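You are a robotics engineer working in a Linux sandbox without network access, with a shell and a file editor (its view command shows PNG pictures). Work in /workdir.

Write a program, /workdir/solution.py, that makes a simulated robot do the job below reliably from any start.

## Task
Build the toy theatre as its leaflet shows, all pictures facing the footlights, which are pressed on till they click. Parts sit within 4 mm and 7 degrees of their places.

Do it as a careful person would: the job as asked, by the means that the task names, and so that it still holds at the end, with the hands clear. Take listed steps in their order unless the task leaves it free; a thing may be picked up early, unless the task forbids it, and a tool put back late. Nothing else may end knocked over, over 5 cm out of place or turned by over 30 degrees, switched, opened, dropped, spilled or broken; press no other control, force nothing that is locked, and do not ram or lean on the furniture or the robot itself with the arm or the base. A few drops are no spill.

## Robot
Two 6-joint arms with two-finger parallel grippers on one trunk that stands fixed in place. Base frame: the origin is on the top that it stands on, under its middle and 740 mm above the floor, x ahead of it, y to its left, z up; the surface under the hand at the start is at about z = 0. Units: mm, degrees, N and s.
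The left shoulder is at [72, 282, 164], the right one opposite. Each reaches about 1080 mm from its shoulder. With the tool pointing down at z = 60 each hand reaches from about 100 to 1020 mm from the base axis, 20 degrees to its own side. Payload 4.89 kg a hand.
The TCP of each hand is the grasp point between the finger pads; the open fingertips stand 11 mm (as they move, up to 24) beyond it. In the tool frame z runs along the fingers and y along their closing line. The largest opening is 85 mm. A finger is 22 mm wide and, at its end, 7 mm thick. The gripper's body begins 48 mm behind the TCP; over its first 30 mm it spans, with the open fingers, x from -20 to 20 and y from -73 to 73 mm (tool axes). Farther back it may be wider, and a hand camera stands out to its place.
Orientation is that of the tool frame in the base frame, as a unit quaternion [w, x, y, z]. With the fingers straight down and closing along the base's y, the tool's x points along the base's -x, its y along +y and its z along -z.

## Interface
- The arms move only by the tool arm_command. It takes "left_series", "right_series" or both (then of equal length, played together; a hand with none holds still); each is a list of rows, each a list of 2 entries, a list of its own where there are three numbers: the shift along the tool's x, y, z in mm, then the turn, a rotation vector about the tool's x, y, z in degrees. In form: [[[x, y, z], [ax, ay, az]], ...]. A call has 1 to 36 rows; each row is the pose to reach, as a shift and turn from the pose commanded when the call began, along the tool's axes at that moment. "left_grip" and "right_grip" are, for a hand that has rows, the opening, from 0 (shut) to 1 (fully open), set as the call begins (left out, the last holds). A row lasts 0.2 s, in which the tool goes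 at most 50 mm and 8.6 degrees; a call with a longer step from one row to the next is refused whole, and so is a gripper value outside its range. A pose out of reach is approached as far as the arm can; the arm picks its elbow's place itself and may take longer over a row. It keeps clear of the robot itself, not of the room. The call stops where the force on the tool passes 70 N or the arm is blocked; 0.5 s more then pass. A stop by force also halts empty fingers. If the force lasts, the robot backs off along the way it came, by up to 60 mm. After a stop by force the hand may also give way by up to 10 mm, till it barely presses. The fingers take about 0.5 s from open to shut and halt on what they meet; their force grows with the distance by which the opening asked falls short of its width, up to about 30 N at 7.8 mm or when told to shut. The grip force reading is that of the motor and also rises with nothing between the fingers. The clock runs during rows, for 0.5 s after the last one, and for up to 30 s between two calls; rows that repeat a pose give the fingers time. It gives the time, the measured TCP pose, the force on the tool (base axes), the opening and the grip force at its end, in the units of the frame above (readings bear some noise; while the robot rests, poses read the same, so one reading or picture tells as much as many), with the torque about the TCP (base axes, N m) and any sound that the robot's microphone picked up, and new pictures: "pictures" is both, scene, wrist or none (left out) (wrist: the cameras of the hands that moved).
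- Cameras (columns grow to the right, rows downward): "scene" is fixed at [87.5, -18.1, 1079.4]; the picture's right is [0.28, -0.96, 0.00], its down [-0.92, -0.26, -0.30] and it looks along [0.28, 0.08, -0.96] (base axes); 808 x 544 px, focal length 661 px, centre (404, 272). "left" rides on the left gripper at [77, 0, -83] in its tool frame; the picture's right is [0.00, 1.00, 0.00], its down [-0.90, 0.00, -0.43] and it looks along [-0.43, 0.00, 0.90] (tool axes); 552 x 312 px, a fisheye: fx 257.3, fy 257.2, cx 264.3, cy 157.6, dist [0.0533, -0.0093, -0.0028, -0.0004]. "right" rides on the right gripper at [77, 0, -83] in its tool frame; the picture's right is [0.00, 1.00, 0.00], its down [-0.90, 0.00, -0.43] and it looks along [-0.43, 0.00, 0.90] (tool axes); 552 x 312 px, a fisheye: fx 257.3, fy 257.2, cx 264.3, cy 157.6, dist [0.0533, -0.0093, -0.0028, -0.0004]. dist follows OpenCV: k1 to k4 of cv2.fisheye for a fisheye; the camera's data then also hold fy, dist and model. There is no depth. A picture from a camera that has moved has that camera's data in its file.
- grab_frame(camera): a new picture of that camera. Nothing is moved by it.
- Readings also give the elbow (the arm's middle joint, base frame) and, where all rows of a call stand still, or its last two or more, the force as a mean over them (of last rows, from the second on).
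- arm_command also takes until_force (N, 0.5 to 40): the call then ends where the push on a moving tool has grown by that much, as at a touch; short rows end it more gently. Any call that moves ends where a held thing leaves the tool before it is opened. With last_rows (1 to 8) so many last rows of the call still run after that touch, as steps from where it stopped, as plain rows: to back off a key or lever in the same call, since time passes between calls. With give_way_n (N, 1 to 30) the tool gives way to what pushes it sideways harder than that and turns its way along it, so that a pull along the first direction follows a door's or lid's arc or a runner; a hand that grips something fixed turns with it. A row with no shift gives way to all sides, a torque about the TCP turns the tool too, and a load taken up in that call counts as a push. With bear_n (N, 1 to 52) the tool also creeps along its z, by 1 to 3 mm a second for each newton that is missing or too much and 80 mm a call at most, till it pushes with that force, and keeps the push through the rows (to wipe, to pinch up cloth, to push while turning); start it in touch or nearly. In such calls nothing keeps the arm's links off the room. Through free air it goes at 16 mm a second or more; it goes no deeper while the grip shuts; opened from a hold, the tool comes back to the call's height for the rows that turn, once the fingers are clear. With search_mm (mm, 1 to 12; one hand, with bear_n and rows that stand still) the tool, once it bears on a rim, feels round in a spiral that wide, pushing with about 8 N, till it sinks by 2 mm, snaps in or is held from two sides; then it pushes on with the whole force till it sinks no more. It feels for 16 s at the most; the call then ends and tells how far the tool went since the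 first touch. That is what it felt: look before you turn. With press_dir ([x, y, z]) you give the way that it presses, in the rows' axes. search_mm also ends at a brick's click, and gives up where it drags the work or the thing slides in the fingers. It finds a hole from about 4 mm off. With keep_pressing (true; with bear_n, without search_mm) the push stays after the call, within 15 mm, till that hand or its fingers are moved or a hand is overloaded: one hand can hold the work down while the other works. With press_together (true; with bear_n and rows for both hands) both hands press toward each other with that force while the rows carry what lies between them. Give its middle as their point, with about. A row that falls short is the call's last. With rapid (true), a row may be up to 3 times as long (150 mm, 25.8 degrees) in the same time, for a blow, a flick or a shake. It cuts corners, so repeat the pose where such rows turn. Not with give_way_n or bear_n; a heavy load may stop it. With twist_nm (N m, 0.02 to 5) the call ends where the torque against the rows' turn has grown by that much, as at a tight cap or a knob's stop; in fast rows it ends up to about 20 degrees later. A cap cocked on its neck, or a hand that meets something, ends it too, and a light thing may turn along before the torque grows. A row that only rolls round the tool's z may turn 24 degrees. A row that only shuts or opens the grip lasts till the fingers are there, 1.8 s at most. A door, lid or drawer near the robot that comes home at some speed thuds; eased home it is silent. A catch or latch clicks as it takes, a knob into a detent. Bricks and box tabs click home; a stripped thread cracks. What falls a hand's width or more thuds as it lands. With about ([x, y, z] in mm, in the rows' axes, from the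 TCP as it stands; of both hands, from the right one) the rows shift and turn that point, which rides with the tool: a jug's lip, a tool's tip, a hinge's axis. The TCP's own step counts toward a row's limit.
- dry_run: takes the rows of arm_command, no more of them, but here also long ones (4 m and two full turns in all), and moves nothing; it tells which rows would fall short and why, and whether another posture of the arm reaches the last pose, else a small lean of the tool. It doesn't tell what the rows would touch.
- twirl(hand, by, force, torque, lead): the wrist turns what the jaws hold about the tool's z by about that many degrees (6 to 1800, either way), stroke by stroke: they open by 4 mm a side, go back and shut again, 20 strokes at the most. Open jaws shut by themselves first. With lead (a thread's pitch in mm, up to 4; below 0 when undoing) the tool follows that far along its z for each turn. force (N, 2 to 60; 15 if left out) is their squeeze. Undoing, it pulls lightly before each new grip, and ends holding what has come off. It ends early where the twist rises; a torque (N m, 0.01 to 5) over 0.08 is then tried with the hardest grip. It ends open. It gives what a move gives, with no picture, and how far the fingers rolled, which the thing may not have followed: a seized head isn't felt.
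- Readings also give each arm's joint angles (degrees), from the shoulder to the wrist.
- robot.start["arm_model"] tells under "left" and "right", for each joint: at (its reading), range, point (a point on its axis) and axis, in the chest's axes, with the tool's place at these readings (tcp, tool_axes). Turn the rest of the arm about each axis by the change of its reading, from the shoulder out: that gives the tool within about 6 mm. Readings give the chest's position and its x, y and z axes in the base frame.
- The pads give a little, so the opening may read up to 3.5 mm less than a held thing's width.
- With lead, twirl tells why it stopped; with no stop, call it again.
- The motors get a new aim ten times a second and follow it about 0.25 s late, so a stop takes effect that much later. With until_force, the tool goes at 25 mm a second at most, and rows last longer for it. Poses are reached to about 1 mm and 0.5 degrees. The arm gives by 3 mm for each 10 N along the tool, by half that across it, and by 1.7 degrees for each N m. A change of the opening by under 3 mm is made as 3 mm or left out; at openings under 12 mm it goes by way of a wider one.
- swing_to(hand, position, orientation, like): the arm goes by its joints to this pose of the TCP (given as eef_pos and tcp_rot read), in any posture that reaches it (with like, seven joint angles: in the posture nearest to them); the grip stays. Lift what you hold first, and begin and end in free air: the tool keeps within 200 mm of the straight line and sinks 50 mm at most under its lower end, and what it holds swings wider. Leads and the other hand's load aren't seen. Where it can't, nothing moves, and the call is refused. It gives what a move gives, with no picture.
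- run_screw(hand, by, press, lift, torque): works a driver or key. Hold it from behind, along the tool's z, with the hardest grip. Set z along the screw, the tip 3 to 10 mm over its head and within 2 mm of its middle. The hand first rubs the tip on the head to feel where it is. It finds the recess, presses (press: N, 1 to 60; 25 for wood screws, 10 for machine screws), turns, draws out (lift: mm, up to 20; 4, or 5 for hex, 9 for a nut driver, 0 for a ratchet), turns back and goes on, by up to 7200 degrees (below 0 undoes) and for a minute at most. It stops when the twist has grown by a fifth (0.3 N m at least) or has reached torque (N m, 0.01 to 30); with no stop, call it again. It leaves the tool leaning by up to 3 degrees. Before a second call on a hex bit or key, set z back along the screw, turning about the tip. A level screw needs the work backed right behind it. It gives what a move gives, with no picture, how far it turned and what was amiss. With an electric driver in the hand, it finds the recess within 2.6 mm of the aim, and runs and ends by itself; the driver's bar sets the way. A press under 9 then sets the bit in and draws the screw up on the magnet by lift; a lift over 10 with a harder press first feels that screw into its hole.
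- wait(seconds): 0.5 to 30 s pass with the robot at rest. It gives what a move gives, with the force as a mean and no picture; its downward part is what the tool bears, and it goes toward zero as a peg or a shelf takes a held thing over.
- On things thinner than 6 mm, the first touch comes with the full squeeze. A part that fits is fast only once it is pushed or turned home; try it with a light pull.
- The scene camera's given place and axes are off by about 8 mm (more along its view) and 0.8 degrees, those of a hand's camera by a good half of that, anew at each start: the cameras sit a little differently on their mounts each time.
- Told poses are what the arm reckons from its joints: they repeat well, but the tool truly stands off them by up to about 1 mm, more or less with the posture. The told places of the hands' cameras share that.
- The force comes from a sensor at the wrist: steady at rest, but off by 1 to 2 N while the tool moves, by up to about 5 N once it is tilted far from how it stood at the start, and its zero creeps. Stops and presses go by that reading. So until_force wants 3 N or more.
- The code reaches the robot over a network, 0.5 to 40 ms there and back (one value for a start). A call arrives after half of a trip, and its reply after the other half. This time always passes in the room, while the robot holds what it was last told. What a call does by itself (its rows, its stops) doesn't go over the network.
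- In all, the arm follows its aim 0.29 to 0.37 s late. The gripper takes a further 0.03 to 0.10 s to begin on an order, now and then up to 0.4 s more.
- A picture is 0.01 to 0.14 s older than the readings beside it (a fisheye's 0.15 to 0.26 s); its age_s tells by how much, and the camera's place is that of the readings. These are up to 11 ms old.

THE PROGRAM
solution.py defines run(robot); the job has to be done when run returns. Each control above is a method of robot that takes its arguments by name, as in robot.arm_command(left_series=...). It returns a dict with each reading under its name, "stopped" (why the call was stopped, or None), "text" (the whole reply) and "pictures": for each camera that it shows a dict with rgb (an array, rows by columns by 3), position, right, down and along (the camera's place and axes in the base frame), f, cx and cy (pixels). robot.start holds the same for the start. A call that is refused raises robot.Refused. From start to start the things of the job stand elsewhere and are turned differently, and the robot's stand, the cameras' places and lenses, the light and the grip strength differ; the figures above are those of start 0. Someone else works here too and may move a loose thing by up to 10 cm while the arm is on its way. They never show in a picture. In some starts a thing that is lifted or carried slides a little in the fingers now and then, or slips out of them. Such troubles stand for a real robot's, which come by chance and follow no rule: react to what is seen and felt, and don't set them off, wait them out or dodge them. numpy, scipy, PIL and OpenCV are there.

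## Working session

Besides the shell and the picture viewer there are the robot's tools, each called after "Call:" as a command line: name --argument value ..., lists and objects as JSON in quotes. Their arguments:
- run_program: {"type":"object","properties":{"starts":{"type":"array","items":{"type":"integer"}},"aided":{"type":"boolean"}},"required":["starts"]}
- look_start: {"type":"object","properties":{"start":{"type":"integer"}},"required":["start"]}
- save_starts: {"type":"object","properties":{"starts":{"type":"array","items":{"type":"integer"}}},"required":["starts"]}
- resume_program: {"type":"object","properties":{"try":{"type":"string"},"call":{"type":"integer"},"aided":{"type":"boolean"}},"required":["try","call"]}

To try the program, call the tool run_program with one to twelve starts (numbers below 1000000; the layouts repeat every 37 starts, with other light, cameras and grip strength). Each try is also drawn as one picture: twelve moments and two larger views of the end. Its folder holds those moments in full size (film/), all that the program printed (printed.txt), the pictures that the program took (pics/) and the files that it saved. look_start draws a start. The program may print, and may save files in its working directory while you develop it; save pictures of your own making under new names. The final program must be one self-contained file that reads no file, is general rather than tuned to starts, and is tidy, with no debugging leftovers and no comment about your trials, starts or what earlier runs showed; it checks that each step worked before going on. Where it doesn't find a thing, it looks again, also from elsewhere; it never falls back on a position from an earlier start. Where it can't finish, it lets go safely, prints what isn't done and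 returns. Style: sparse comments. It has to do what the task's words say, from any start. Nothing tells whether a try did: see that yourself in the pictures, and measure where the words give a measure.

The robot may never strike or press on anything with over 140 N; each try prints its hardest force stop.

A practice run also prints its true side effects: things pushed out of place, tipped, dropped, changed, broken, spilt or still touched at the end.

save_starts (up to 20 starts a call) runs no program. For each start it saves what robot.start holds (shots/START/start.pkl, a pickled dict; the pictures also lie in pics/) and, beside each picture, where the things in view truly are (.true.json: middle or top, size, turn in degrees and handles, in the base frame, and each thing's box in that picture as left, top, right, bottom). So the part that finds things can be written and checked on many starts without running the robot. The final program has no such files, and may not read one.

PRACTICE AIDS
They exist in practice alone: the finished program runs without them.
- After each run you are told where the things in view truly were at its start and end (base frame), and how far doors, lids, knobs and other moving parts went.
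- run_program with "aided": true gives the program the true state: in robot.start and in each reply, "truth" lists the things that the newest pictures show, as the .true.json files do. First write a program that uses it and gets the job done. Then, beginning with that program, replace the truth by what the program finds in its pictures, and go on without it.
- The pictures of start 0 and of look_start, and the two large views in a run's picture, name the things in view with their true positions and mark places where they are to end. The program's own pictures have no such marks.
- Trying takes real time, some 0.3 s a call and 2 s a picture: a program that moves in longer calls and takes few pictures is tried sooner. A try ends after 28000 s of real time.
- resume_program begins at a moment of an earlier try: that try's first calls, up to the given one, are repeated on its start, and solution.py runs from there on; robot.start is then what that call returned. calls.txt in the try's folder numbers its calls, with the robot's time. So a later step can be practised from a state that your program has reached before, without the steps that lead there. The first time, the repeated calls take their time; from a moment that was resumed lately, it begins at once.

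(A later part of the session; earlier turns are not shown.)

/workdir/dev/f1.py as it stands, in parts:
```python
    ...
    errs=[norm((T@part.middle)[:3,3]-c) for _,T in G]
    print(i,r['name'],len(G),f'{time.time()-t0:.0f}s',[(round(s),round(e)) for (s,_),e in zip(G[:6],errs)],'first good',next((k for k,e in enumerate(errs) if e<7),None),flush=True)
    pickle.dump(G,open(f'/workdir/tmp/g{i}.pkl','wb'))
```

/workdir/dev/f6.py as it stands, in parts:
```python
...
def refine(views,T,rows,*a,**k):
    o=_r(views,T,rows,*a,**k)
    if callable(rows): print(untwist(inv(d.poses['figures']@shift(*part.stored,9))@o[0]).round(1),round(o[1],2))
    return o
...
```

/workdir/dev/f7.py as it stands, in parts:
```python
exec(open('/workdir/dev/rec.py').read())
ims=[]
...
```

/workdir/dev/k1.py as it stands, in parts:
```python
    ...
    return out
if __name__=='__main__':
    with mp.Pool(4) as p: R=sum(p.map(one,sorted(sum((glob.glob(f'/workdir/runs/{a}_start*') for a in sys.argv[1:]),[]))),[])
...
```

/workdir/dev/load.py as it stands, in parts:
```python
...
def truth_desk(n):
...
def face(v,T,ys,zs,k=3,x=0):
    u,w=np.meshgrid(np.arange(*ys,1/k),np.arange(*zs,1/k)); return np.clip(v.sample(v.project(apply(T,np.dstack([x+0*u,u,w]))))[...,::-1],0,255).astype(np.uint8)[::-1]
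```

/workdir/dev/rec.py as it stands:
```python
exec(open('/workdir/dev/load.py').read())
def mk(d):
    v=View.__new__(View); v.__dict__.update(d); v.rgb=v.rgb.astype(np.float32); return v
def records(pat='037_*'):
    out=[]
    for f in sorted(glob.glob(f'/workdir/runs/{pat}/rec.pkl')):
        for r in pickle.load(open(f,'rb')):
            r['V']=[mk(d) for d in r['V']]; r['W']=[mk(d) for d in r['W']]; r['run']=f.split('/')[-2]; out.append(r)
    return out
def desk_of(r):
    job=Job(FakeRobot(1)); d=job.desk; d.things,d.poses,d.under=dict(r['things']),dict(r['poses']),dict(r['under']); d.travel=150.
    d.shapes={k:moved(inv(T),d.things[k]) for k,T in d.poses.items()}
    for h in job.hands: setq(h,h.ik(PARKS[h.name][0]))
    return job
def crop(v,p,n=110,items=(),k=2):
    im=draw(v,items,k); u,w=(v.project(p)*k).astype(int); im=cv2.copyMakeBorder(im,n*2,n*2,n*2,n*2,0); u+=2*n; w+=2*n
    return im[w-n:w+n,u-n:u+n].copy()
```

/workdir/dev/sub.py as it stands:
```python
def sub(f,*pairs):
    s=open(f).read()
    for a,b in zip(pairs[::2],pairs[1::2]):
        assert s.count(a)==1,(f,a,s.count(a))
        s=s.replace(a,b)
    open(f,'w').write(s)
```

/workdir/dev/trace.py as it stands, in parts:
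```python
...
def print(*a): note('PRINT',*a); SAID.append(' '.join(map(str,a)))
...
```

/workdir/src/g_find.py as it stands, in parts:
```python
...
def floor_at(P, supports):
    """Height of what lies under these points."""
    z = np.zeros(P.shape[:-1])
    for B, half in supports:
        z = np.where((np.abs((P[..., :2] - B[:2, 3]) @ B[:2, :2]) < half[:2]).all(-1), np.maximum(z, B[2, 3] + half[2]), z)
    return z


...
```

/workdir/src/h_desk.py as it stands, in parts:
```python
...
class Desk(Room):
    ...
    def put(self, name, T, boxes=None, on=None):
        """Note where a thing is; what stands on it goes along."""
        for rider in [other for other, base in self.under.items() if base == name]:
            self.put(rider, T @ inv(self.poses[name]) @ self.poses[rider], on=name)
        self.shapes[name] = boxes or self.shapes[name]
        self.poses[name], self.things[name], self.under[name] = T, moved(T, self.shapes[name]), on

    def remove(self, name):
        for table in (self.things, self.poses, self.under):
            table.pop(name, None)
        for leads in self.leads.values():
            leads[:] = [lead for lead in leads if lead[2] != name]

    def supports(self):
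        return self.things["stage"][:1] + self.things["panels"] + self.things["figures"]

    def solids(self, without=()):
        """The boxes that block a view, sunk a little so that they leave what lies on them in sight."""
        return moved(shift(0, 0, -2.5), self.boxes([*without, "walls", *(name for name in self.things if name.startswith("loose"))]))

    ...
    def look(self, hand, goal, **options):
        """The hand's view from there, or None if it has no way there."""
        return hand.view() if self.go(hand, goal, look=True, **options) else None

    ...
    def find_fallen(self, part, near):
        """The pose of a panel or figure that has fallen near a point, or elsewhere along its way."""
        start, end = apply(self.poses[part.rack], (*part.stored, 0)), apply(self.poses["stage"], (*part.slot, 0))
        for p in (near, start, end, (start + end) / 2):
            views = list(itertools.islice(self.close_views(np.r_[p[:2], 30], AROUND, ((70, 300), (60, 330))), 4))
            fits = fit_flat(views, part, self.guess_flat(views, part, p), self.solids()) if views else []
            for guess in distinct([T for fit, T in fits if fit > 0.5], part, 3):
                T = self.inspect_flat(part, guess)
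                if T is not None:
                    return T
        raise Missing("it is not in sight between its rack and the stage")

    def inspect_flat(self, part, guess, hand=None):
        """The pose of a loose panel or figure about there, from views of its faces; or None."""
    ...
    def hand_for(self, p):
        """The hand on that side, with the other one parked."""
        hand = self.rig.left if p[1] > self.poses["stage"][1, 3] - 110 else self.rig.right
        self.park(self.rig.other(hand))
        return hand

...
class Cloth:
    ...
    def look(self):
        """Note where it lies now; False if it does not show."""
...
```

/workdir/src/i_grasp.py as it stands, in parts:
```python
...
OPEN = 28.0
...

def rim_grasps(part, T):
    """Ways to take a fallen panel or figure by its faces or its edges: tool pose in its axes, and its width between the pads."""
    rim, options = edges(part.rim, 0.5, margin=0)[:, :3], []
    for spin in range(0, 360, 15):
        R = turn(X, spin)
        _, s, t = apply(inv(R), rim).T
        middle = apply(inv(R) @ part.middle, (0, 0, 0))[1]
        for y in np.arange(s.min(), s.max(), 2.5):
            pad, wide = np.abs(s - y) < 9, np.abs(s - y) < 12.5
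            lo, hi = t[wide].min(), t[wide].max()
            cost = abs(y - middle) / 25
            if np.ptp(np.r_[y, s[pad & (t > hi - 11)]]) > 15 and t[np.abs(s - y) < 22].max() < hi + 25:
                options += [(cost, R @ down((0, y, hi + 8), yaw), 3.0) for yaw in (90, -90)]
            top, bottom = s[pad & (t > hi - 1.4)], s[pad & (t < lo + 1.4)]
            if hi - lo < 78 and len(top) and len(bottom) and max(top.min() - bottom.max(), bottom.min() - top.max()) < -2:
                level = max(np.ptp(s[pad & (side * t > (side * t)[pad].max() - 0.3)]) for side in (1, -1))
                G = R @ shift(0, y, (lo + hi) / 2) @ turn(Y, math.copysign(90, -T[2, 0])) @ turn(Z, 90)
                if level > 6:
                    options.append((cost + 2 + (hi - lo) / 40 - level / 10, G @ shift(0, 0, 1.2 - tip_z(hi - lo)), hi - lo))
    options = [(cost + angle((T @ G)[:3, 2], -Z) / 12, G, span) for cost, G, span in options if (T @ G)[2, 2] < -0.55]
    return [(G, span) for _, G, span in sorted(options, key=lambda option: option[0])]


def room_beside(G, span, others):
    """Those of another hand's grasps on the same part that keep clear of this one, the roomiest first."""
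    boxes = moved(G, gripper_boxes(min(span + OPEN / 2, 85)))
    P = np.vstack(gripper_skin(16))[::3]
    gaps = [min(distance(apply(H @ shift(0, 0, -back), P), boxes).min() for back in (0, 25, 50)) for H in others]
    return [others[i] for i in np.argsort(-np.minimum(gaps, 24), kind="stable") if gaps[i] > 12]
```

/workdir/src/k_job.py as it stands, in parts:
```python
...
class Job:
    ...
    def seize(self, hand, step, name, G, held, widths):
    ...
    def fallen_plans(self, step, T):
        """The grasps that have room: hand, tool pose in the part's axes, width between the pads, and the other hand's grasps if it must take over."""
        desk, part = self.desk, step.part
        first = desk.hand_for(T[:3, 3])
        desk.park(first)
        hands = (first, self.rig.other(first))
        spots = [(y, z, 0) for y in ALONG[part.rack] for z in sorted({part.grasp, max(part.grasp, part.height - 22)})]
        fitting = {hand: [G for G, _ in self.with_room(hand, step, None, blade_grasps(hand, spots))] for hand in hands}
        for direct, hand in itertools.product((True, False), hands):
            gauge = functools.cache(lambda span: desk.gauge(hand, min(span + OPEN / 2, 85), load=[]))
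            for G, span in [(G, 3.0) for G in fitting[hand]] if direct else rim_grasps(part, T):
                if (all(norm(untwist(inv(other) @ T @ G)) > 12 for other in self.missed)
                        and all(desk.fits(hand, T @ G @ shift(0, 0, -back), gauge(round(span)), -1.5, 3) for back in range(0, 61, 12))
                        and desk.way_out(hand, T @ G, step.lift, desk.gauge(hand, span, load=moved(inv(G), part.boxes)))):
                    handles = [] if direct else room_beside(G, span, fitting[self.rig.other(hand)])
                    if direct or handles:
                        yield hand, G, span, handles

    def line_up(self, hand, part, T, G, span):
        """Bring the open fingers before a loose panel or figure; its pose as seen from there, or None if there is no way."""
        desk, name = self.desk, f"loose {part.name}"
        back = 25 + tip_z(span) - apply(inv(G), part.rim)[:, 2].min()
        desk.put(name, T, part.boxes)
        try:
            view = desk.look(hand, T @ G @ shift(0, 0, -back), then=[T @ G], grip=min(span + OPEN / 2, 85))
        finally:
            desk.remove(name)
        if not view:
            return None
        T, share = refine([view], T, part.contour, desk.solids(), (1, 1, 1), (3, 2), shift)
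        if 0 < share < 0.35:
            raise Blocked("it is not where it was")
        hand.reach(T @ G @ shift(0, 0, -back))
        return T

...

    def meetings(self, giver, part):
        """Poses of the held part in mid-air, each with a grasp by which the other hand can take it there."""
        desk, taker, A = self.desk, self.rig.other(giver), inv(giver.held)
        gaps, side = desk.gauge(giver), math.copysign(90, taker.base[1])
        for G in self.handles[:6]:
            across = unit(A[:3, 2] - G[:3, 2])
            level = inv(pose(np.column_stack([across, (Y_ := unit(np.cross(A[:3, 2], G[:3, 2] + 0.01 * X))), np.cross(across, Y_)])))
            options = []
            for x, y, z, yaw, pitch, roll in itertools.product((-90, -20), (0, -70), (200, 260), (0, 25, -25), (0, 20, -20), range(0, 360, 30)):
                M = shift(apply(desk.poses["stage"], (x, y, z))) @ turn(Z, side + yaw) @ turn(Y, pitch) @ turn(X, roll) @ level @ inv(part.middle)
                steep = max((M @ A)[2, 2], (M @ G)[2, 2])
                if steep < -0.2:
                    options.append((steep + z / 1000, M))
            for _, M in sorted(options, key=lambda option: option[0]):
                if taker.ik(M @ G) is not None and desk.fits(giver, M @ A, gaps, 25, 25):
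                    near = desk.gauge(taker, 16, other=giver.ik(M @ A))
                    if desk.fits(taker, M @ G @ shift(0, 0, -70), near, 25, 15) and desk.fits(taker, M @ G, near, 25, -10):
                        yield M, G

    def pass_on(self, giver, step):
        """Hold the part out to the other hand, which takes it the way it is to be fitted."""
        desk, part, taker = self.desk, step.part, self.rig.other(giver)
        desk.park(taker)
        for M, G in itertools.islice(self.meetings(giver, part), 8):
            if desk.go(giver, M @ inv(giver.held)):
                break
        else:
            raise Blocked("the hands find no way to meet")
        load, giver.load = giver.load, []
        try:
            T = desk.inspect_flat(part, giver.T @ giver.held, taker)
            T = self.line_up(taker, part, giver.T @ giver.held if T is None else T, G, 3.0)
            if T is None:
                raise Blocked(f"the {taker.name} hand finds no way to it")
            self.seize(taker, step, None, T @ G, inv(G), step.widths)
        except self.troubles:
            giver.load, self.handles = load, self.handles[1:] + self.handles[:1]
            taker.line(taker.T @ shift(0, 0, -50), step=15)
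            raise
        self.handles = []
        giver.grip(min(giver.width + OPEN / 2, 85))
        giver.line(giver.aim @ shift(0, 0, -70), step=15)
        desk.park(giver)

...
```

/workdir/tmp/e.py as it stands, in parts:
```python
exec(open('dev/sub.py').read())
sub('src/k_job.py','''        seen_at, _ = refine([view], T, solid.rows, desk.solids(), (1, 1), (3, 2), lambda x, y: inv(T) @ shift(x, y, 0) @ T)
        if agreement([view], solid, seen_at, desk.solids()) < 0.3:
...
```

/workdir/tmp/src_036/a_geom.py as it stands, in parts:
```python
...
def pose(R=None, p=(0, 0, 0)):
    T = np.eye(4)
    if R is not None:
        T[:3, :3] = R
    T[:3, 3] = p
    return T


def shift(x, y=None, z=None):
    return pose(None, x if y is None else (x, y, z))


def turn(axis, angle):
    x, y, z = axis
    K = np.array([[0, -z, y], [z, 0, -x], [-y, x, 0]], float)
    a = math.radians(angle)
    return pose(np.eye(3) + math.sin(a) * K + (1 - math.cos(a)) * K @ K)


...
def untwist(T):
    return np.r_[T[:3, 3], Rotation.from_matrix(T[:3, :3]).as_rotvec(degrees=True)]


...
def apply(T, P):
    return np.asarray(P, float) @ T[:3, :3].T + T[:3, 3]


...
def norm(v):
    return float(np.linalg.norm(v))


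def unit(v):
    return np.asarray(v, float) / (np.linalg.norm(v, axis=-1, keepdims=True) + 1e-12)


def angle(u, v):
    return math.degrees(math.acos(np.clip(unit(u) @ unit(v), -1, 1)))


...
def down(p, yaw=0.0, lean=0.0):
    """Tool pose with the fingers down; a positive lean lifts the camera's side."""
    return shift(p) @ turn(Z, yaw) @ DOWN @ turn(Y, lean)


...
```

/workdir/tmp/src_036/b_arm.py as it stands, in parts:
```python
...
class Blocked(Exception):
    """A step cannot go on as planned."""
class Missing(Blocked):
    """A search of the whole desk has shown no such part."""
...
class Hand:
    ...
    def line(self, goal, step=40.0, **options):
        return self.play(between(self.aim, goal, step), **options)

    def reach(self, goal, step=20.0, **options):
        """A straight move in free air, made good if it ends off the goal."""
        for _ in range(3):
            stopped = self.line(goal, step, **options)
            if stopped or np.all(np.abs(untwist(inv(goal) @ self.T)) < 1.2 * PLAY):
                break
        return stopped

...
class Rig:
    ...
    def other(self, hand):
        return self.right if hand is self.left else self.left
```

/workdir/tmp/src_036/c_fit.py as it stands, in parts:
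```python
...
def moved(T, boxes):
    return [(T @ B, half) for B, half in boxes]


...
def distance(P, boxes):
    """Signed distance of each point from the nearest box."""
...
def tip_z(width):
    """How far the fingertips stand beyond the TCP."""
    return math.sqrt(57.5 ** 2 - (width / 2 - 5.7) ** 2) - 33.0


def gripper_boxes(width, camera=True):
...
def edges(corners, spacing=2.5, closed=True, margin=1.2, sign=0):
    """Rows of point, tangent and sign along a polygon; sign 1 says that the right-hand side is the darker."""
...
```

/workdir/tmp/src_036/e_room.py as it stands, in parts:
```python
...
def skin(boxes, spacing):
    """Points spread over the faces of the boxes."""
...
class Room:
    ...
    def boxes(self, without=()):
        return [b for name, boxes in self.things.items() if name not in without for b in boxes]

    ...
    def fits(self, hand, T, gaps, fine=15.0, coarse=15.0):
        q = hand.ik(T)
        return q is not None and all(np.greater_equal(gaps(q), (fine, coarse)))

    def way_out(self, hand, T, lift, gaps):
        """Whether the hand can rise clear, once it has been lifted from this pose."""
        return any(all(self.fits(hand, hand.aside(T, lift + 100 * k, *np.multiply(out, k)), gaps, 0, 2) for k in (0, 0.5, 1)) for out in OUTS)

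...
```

View /workdir/tmp/a.png

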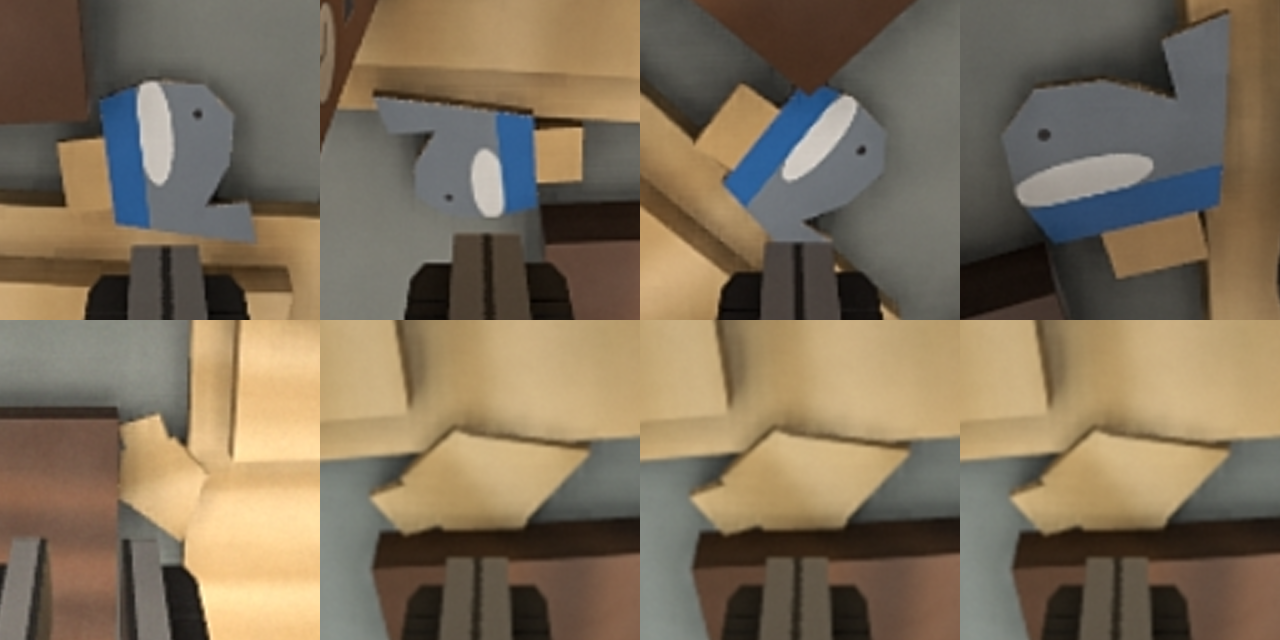

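```bash
cd /workdir; cat > /tmp/e2.py <<'EOF'
exec(open('/workdir/dev/sub.py').read())
s=open('src/i_grasp.py').read()
a=s.index('def rim_grasps('); b=s.index('def room_beside(')
s=s[:a]+'''def strips(part):
    """Strips as wide as a finger across a panel or figure: axes whose z runs along the strip, and the rim's (y, z) in them."""
    rim = edges(part.rim, 0.5, margin=0)[:, :3]
    for spin in range(0, 360, 15):
        s = apply(turn(X, -spin), rim)[:, 1]
        for y in np.arange(s.min(), s.max(), 2.5):
            R = turn(X, spin) @ shift(0, y, 0)
            yield R, *apply(inv(R), rim)[:, 1:].T


def face_grasps(part, T):
    """Ways to take a fallen panel or figure by its faces: cost, tool pose in its axes, width between the pads and opening."""
    for R, s, t in strips(part):
        top = t[np.abs(s) < 12.5].max()
        if np.ptp(np.r_[0, s[(np.abs(s) < 9) & (t > top - 11)]]) > 15 and t[np.abs(s) < 22].max() < top + 25:
            slant = angle((T @ R)[:3, 2], Z)
            if slant < 57:
                yield from ((slant / 12 + abs((inv(R) @ part.middle)[1, 3]) / 25, R @ down((0, 0, top + 8), yaw), 3, 17) for yaw in (90, -90))


def edge_grasps(part, T, supports):
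    """The like for taking it by its edges, with the fingertips as deep as what it lies on allows."""
    for (R, s, t), lean in itertools.product(strips(part), (0, 12, -12, 24, -24)):
        lo, hi = t[np.abs(s) < 12].min(), t[np.abs(s) < 12].max()
        G = R @ shift(0, 0, (lo + hi) / 2) @ turn(Y, math.copysign(90, -T[2, 0])) @ turn(Z, 90) @ turn(Y, lean)
        W, span = T @ G, hi - lo
        if span > 78 or W[2, 2] > -0.7:
            continue
        tips = apply(W, [(x, side * (span / 2 + y), 0) for x in (-11, -5, 0, 5, 11) for y in (0, 4, 8) for side in (1, -1)])
        depth = min(((tips[:, 2] - floor_at(tips, supports)) / -W[2, 2]).min(), 5)
        x, _, z = apply(inv(G) @ R, np.column_stack([0 * s, s, t])).T
        pad = (np.abs(x) < 9.5) & (z < depth - 0.4)
        top, bottom = s[pad & (t > hi - 1.4)], s[pad & (t < lo + 1.4)]
        if len(top) and len(bottom) and min(top.max() - bottom.min(), bottom.max() - top.min()) > 2:
            level = max(np.ptp(s[pad & (side * t > (side * t)[pad].max() - 0.3)]) for side in (1, -1))
            cost = 6 + span / 40 - level / 10 - min(depth, 3) + angle(W[:3, 2], -Z) / 15 + abs(lean) / 12 + abs((inv(R) @ part.middle)[1, 3]) / 25
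            if level > 4:
                yield from ((cost + 8 / room, G @ shift(0, 0, depth - 0.3 - tip_z(span)), span, min(span + room, 85)) for room in (12, 6))


'''+s[b:]
open('src/i_grasp.py','w').write(s)
sub('src/i_grasp.py','def room_beside(G, span, others):','def room_beside(G, opening, others):','gripper_boxes(min(span + OPEN / 2, 85))','gripper_boxes(min(opening + 4, 85))')
s=open('src/k_job.py').read()
a=s.index('        for direct, hand in itertools.product((True, False), hands):'); b=s.index('    def line_up(')
s=s[:a]+'''        anyhow = sorted([*face_grasps(part, T), *edge_grasps(part, T, desk.supports())], key=lambda option: option[0])
        for direct, hand in itertools.product((True, False), hands):
            gauge = functools.cache(lambda opening: desk.gauge(hand, opening, load=[]))
            for _, G, span, opening in [(0, G, 3, 17) for G in fitting[hand]] if direct else anyhow:
                if (all(norm(untwist(inv(other) @ T @ G)) > 20 for other in self.missed)
                        and all(desk.fits(hand, T @ G @ shift(0, 0, -back), gauge(round(opening)), 0, 3) for back in range(2, 63, 12))
                        and desk.way_out(hand, T @ G, step.lift, desk.gauge(hand, span, load=moved(inv(G), part.boxes)))):
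                    handles = [] if direct else room_beside(G, opening, fitting[self.rig.other(hand)])
                    if direct or handles:
                        yield hand, G, span, opening, handles

'''+s[b:]
open('src/k_job.py','w').write(s)
EOF
python /tmp/e2.py; cat > dev/f8.py <<'EOF'
exec(open('/workdir/dev/rec.py').read())
from scipy.optimize import linprog
import time
def rest(part,T,d):
    P0=np.vstack([edges(part.rim,2.0,margin=0)[:,:3],part.face,np.array(part.rim,float)]); c=part.face.mean(0); T0=T
    for _ in range(3):
        P=apply(T,P0); C=apply(T,c); f=floor_at(P,d.supports()); D=P[:,:2]-C[:2]
        z,a,b=linprog([1,0,0],A_ub=-np.column_stack([1+0*f,D]),b_ub=-f,bounds=[(None,None),(-1,1),(-1,1)]).x
        n=unit([-a,-b,1]); ax=np.cross(Z,n); Rr=turn(unit(ax),angle(Z,n)) if norm(ax)>1e-6 else np.eye(4)
        T=shift(C[0],C[1],z+1.5/n[2])@Rr@pose(T0[:3,:3])@shift(-c)
    return T
def case(seed):
    rng=np.random.default_rng(seed); n=int(rng.choice([int(f.split('/')[-1]) for f in sorted(glob.glob('/workdir/shots/*'))]))
    job=truth_desk(n); d=job.desk; steps=[s for s in job.todo if s.name in FLATS]; k=rng.integers(0,8); step=steps[k]; part=step.part
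    for s in steps[:k]: d.remove(s.name); d.put(s.name,d.poses['stage']@s.seat,s.part.boxes,'stage')
    a=d.poses[step.name][:3,3]; d.remove(step.name); b=(d.poses['stage']@step.seat)[:3,3]
    for _ in range(30):
        p=a+(b-a)*rng.uniform(0.05,1)+np.r_[rng.normal(0,25),rng.normal(0,15),0]
        yaw=rng.normal(0,12 if part.rack=='panels' else 35) if rng.random()<.7 else rng.uniform(0,360)
        T=rest(part,shift(p)@turn(Z,yaw)@turn(Y,rng.choice([90,-90]))@inv(part.middle),d)
        if distance(apply(T,np.vstack([part.face,part.rim])),d.boxes(BASES)).min()>0: return job,step,T
if __name__=='__main__':
  for seed in range(int(sys.argv[1]),int(sys.argv[2])):
    c=case(seed)
    if not c: continue
    job,step,T=c; t0=time.time(); plan=next(job.fallen_plans(step,T),None); st=job.desk.poses['stage']
    head=f"{seed} {step.name[:6]} at {apply(inv(st)@T@step.part.middle,(0,0,0)).round()} slope {math.degrees(math.acos(abs(T[2,0]))):.0f}"
    if plan: hand,G,span,op,hs=plan; print(head,hand.name[0],f'span {span:.0f}+{op-span:.0f} lean {math.degrees(math.acos(min(1,abs(G[0,2])))):.0f} {time.time()-t0:.0f}s',flush=True)
    else: print(head,'NONE',len(list(edge_grasps(step.part,T,job.desk.supports()))),f'{time.time()-t0:.0f}s',flush=True)
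EOF
export OMP_NUM_THREADS=1 OPENBLAS_NUM_THREADS=1; time (python dev/f8.py 0 30 >tmp/o1 2>&1 & python dev/f8.py 30 60 >tmp/o2 2>&1; wait); cat tmp/o1 tmp/o2 | grep -c span;  cat tmp/o1 tmp/o2 | grep -v "lean 0\b"
```

```text
51
2 boat at [   0. -241.   18.] slope 18 r span 47+12 lean 12 1s
6 lighth at [  24. -191.   16.] slope 29 r span 22+12 lean 12 1s
11 whale at [  37. -131.   16.] slope 16 NONE 82 7s
16 lighth at [  78. -154.   20.] slope 32 NONE 18 2s
20 boat at [  85. -138.    8.] slope 16 NONE 60 7s
22 boat at [   3. -253.   11.] slope 0 NONE 30 2s
26 houses at [ 50. 218.  25.] slope 0 NONE 298 21s
36 whale at [  20. -142.   10.] slope 18 NONE 156 12s
45 lighth at [  62. -138.   11.] slope 0 NONE 4 2s
49 boat at [   9. -129.   13.] slope 27 NONE 104 9s
52 lighth at [  47. -149.   11.] slope 0 NONE 0 1s
58 boat at [  62. -257.   20.] slope 16 r span 47+6 lean 12 1s
real	1m57.070s
user	3m47.646s
sys	0m0.324s
```

```bash
cd /workdir; cat > /tmp/e2.py <<'EOF'
exec(open('/workdir/dev/sub.py').read())
s=open('src/k_job.py').read()
a=s.index('    def line_up('); b=s.index('    def meetings(')
s=s[:a]+'''    def line_up(self, hand, part, T, G, opening):
        """Bring the open fingers before a loose panel or figure; its pose as seen from there, or None if there is no way."""
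        desk, name = self.desk, f"loose {part.name}"
        before = G @ shift(0, 0, apply(inv(G), part.rim)[:, 2].min() - 48)
        desk.put(name, T, part.boxes)
        try:
            view = desk.look(hand, T @ before, then=[T @ G], grip=opening)
        finally:
            desk.remove(name)
        if not view:
            return None
        T, share = refine([view], T, part.contour, desk.solids(), (1, 1), (3, 2), lambda x, y: G @ shift(x, y, 0) @ inv(G))
        if 0 < share < 0.3:
            raise Blocked("it is not where it was")
        hand.reach(T @ before)
        return T

    def fetch_fallen(self, step):
        """Take a panel or figure that has fallen; if it cannot be fitted with that grasp, `handles` are the other hand's grasps."""
        part = step.part
        found = self.desk.find_fallen(part, self.near)
        self.near = (found @ part.middle)[:3, 3]
        plans = self.fallen_plans(step, found) if len(self.missed) < 2 else ()
        for hand, G, span, opening, self.handles in itertools.islice(plans, 12):
            T = self.line_up(hand, part, found, G, opening)
            if T is not None:
                break
        else:
            self.missed = []
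            return self.slide_out(part, found)
        goal, widths = T @ G, step.widths
        if span > 10:
            # The fingertips feel for what it lies on. They advance as they shut, and are to keep touching that.
            advance, widths = tip_z(span) - tip_z(opening), (span - 6, span + 3)
            hand.line(goal @ shift(0, 0, -8), step=8, until_force=8)
            if hand.line(goal @ shift(0, 0, advance + 2), step=1.5, until_force=3):
                goal = goal @ shift(0, 0, np.clip(0, *(inv(goal) @ hand.T)[2, 3] - advance + np.array([0.3, 2])))
        self.seize(hand, step, None, goal, inv(goal) @ T, widths)
        if self.handles:
            hand.load = moved(hand.held, part.boxes)
        hand.line(shift(0, 0, step.lift) @ hand.aim, step=6)

    def slide_out(self, part, T):
        """Press on a lying panel or figure with shut fingers and slide it to where there is more room around it."""
        desk, middle = self.desk, apply(T, part.face.mean(0))
        hand, P, boxes = desk.hand_for(middle), apply(T, np.vstack([edges(part.rim)[:, :3], part.face])), desk.boxes()
        taller = [b for b in boxes if skin([b], 500)[:, 2].max() > middle[2] + 3]
        gaps, least, moves = desk.gauge(hand, 0), min(distance(P, boxes).min() - 1, -0.5), []
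        for heading in range(0, 360, 5):
            ahead = np.outer(np.arange(10, 161, 10), turn(Z, heading)[:3, 0])
            moves += itertools.takewhile(lambda move: distance(P + move, boxes).min() > least, ahead)
        moves.sort(key=lambda move: norm(move) / 15 - min(distance(P + move, taller).min(), 28))
        for move, yaw in itertools.product(moves[:12] if abs(T[2, 0]) > 0.8 else (), range(0, 360, 30)):
            G = down(middle + 32 * Z, yaw)
            if all(desk.fits(hand, shift(k * move) @ G, gaps, 1, 8) for k in (0, 0.5, 1)) and desk.go(hand, shift(0, 0, 20) @ G, grip=0):
                hand.line(shift(0, 0, -12) @ G, step=2, until_force=3)
                hand.line(shift(move) @ hand.aim, step=5, bear_n=4)
                hand.line(shift(0, 0, 50) @ hand.aim, step=15)
                self.near = middle + move
                raise Blocked("it had to be slid into the open")
        raise Blocked("no hand can take it where it lies")

'''+s[b:]
open('src/k_job.py','w').write(s)
sub('src/k_job.py','else T, G, 3.0)','else T, G, step.opening + 2)')
sub('src/h_desk.py','''                if T is not None:
                    return T
        raise Missing("it is not in sight''','''                if T is not None:
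                    P = apply(T, np.vstack([edges(part.rim)[:, :3], part.face]))
                    above = P[:, 2] - 1.5 * abs(T[2, 0]) - floor_at(P, self.supports())
                    return shift(0, 0, -min(above[np.abs(above) < 3], default=0)) @ T
        raise Missing("it is not in sight''')
EOF
python /tmp/e2.py; cat > dev/f9.py <<'EOF'
__name__='x'; exec(open('/workdir/dev/f8.py').read())
for seed in map(int,sys.argv[1:]):
    job,step,T=case(seed); d=job.desk; part=step.part; d.go=lambda *a,**k:True
    for h in job.hands: h.line=lambda *a,**k:None
    out=[]
    for k in range(2):
        m=apply(T,part.face.mean(0)); t0=time.time()
        try: job.slide_out(part,T)
        except Blocked as e:
            if 'slid' not in str(e): out.append('no slide'); break
        mv=job.near-m; T=rest(part,shift(mv)@turn(Z,0)@pose(pose(np.column_stack([np.sign(T[2,0])*Z,unit(T[:3,1]*(1,1,0)),np.cross(np.sign(T[2,0])*Z,unit(T[:3,1]*(1,1,0)))]))[:3,:3],m)@shift(-part.face.mean(0)),d)
        t1=time.time(); plan=next(job.fallen_plans(step,T),None); out.append((mv.round().tolist(),f'{t1-t0:.0f}s',bool(plan)))
        if plan: break
    print(seed,step.name,out,flush=True)
EOF
export OMP_NUM_THREADS=1 OPENBLAS_NUM_THREADS=1; time (python dev/f9.py 11 16 20 22 26 >tmp/o1 2>&1 & python dev/f9.py 36 45 49 52 >tmp/o2 2>&1; wait); cat tmp/o1 tmp/o2
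```

```text
11 whale [([-54.0, -45.0, 0.0], '1s', True)]
16 lighthouse [([66.0, 24.0, 0.0], '0s', False), ([10.0, -3.0, 0.0], '0s', False)]
20 boat [([110.0, 10.0, 0.0], '0s', False), ([0.0, 10.0, 0.0], '1s', True)]
22 boat [([-7.0, -39.0, 0.0], '1s', True)]
26 houses [([-39.0, 10.0, 0.0], '4s', True)]
36 whale [([-160.0, 0.0, 0.0], '0s', True)]
45 lighthouse [([-87.0, -23.0, 0.0], '0s', True)]
49 boat [([150.0, 0.0, 0.0], '0s', True)]
52 lighthouse [([-77.0, -21.0, 0.0], '1s', True)]
real	0m30.540s
user	0m40.411s
sys	0m0.139s
```

```bash
cd /workdir; ls; wc -l src/*.py; cat solution.py | head -40; cat dev/fall.py; cat dev/build.sh
```

```text
__pycache__
dev
mont.py
pics
runs
shots
solution.py
src
start0
tmp
   145 src/a_geom.py
   201 src/b_arm.py
   136 src/c_fit.py
   113 src/d_kit.py
   187 src/e_room.py
    48 src/f_see.py
   338 src/g_find.py
   481 src/h_desk.py
   138 src/i_grasp.py
   479 src/k_job.py
  2266 total
exec(open('/workdir/dev/fall.py').read())
A={'whale':0.25,'houses':0.85,'lighthouse':0.6,'hills':0.4,'fir tree':0.95,'sky':0.7}
B={'waves':0.3,'boat':0.5,'hills':0.9,'clock tower':0.75,'fir tree':0.2,'sky':0.3}
chain(lambda s,rng:(A if LOG[0].start['left_eef_pos'][1]<KEY else B).get(s.name),cap=450)
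KEY=200
# emulated slips of flats along the ordinary carrying way
exec(open('/workdir/dev/trace.py').read())
FALL={}   # name -> fraction of the way
_play2=Hand.play
ARMED=[None]
def play2(self,poses,*a,**k):
    poses=list(poses)
    if ARMED[0] is not None and self.load and norm((poses[-1]-self.aim)[:2,3])>60:
        f,ARMED[0]=ARMED[0],None
        s=np.cumsum([norm((b-a_)[:2,3]) for a_,b in zip([self.aim]+poses,poses)])
        i=int(np.searchsorted(s,f*s[-1])); prev=([self.aim]+poses)[i]; part=1-(s[i]-f*s[-1])/max(s[i]-(s[i-1] if i else 0),1e-6)
        cut=prev@twist(untwist(inv(prev)@poses[i])*part)
        _play2(self,poses[:i]+[cut]); self.load=[]
        _play2(self,[cut],grip=13,rest=3); note('DROPPED',fmt(cut),fmt(cut@self.held))
        _play2(self,poses[i:i+1],grip=0,rest=2)
        raise Lost(self)
    return _play2(self,poses,*a,**k)
Hand.play=play2
_ins=Job.insert
def ins(self,hand,step):
    if step.name in FALL: ARMED[0]=FALL.pop(step.name)
    return _ins(self,hand,step)
Job.insert=ins
def which(robot):
    return round(robot.start['right_eef_pos'][0]*10+robot.start['left_eef_pos'][1]*10)
def chain(pick,cap=500):
    """pick(step, rng) -> fraction, None (no drop) or 'skip'"""
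    def build(self):
        d=self.desk; d.survey(); rng=np.random.default_rng(which(LOG[0])+SEED[0])
        steps=[s for s in self.todo if s.name in FLATS]
        for k,step in enumerate(steps):
            self.todo=steps[k:]; f=pick(step,rng); CAP[0]=LOG[0].t-LOG[0].start.get('time',0)+cap if LOG[0].t else cap
            if f=='skip': continue
            if f=='end': break
            if f is not None: FALL[step.name]=f
            try: t0=LOG[0].t; self.do(step); RES.append(f'{step.name[:5]} {f and round(f,2)} ok {LOG[0].t-t0:.0f}')
            except self.troubles as e:
                RES.append(f'{step.name[:5]} {f and round(f,2)} FAIL {e}'); break
        note('RES',*RES); builtins.print('; '.join(RES))
    Job.build=build
RES=[]; SEED=[0]
#!/bin/bash
# dev/build.sh final|dev
cd /workdir
if [ "$1" = final ]; then cat src/[a-y]_*.py > solution.py; python -m py_compile solution.py && wc -l solution.py
else echo "exec(open('/workdir/dev/trace.py').read())" > solution.py; fi
```

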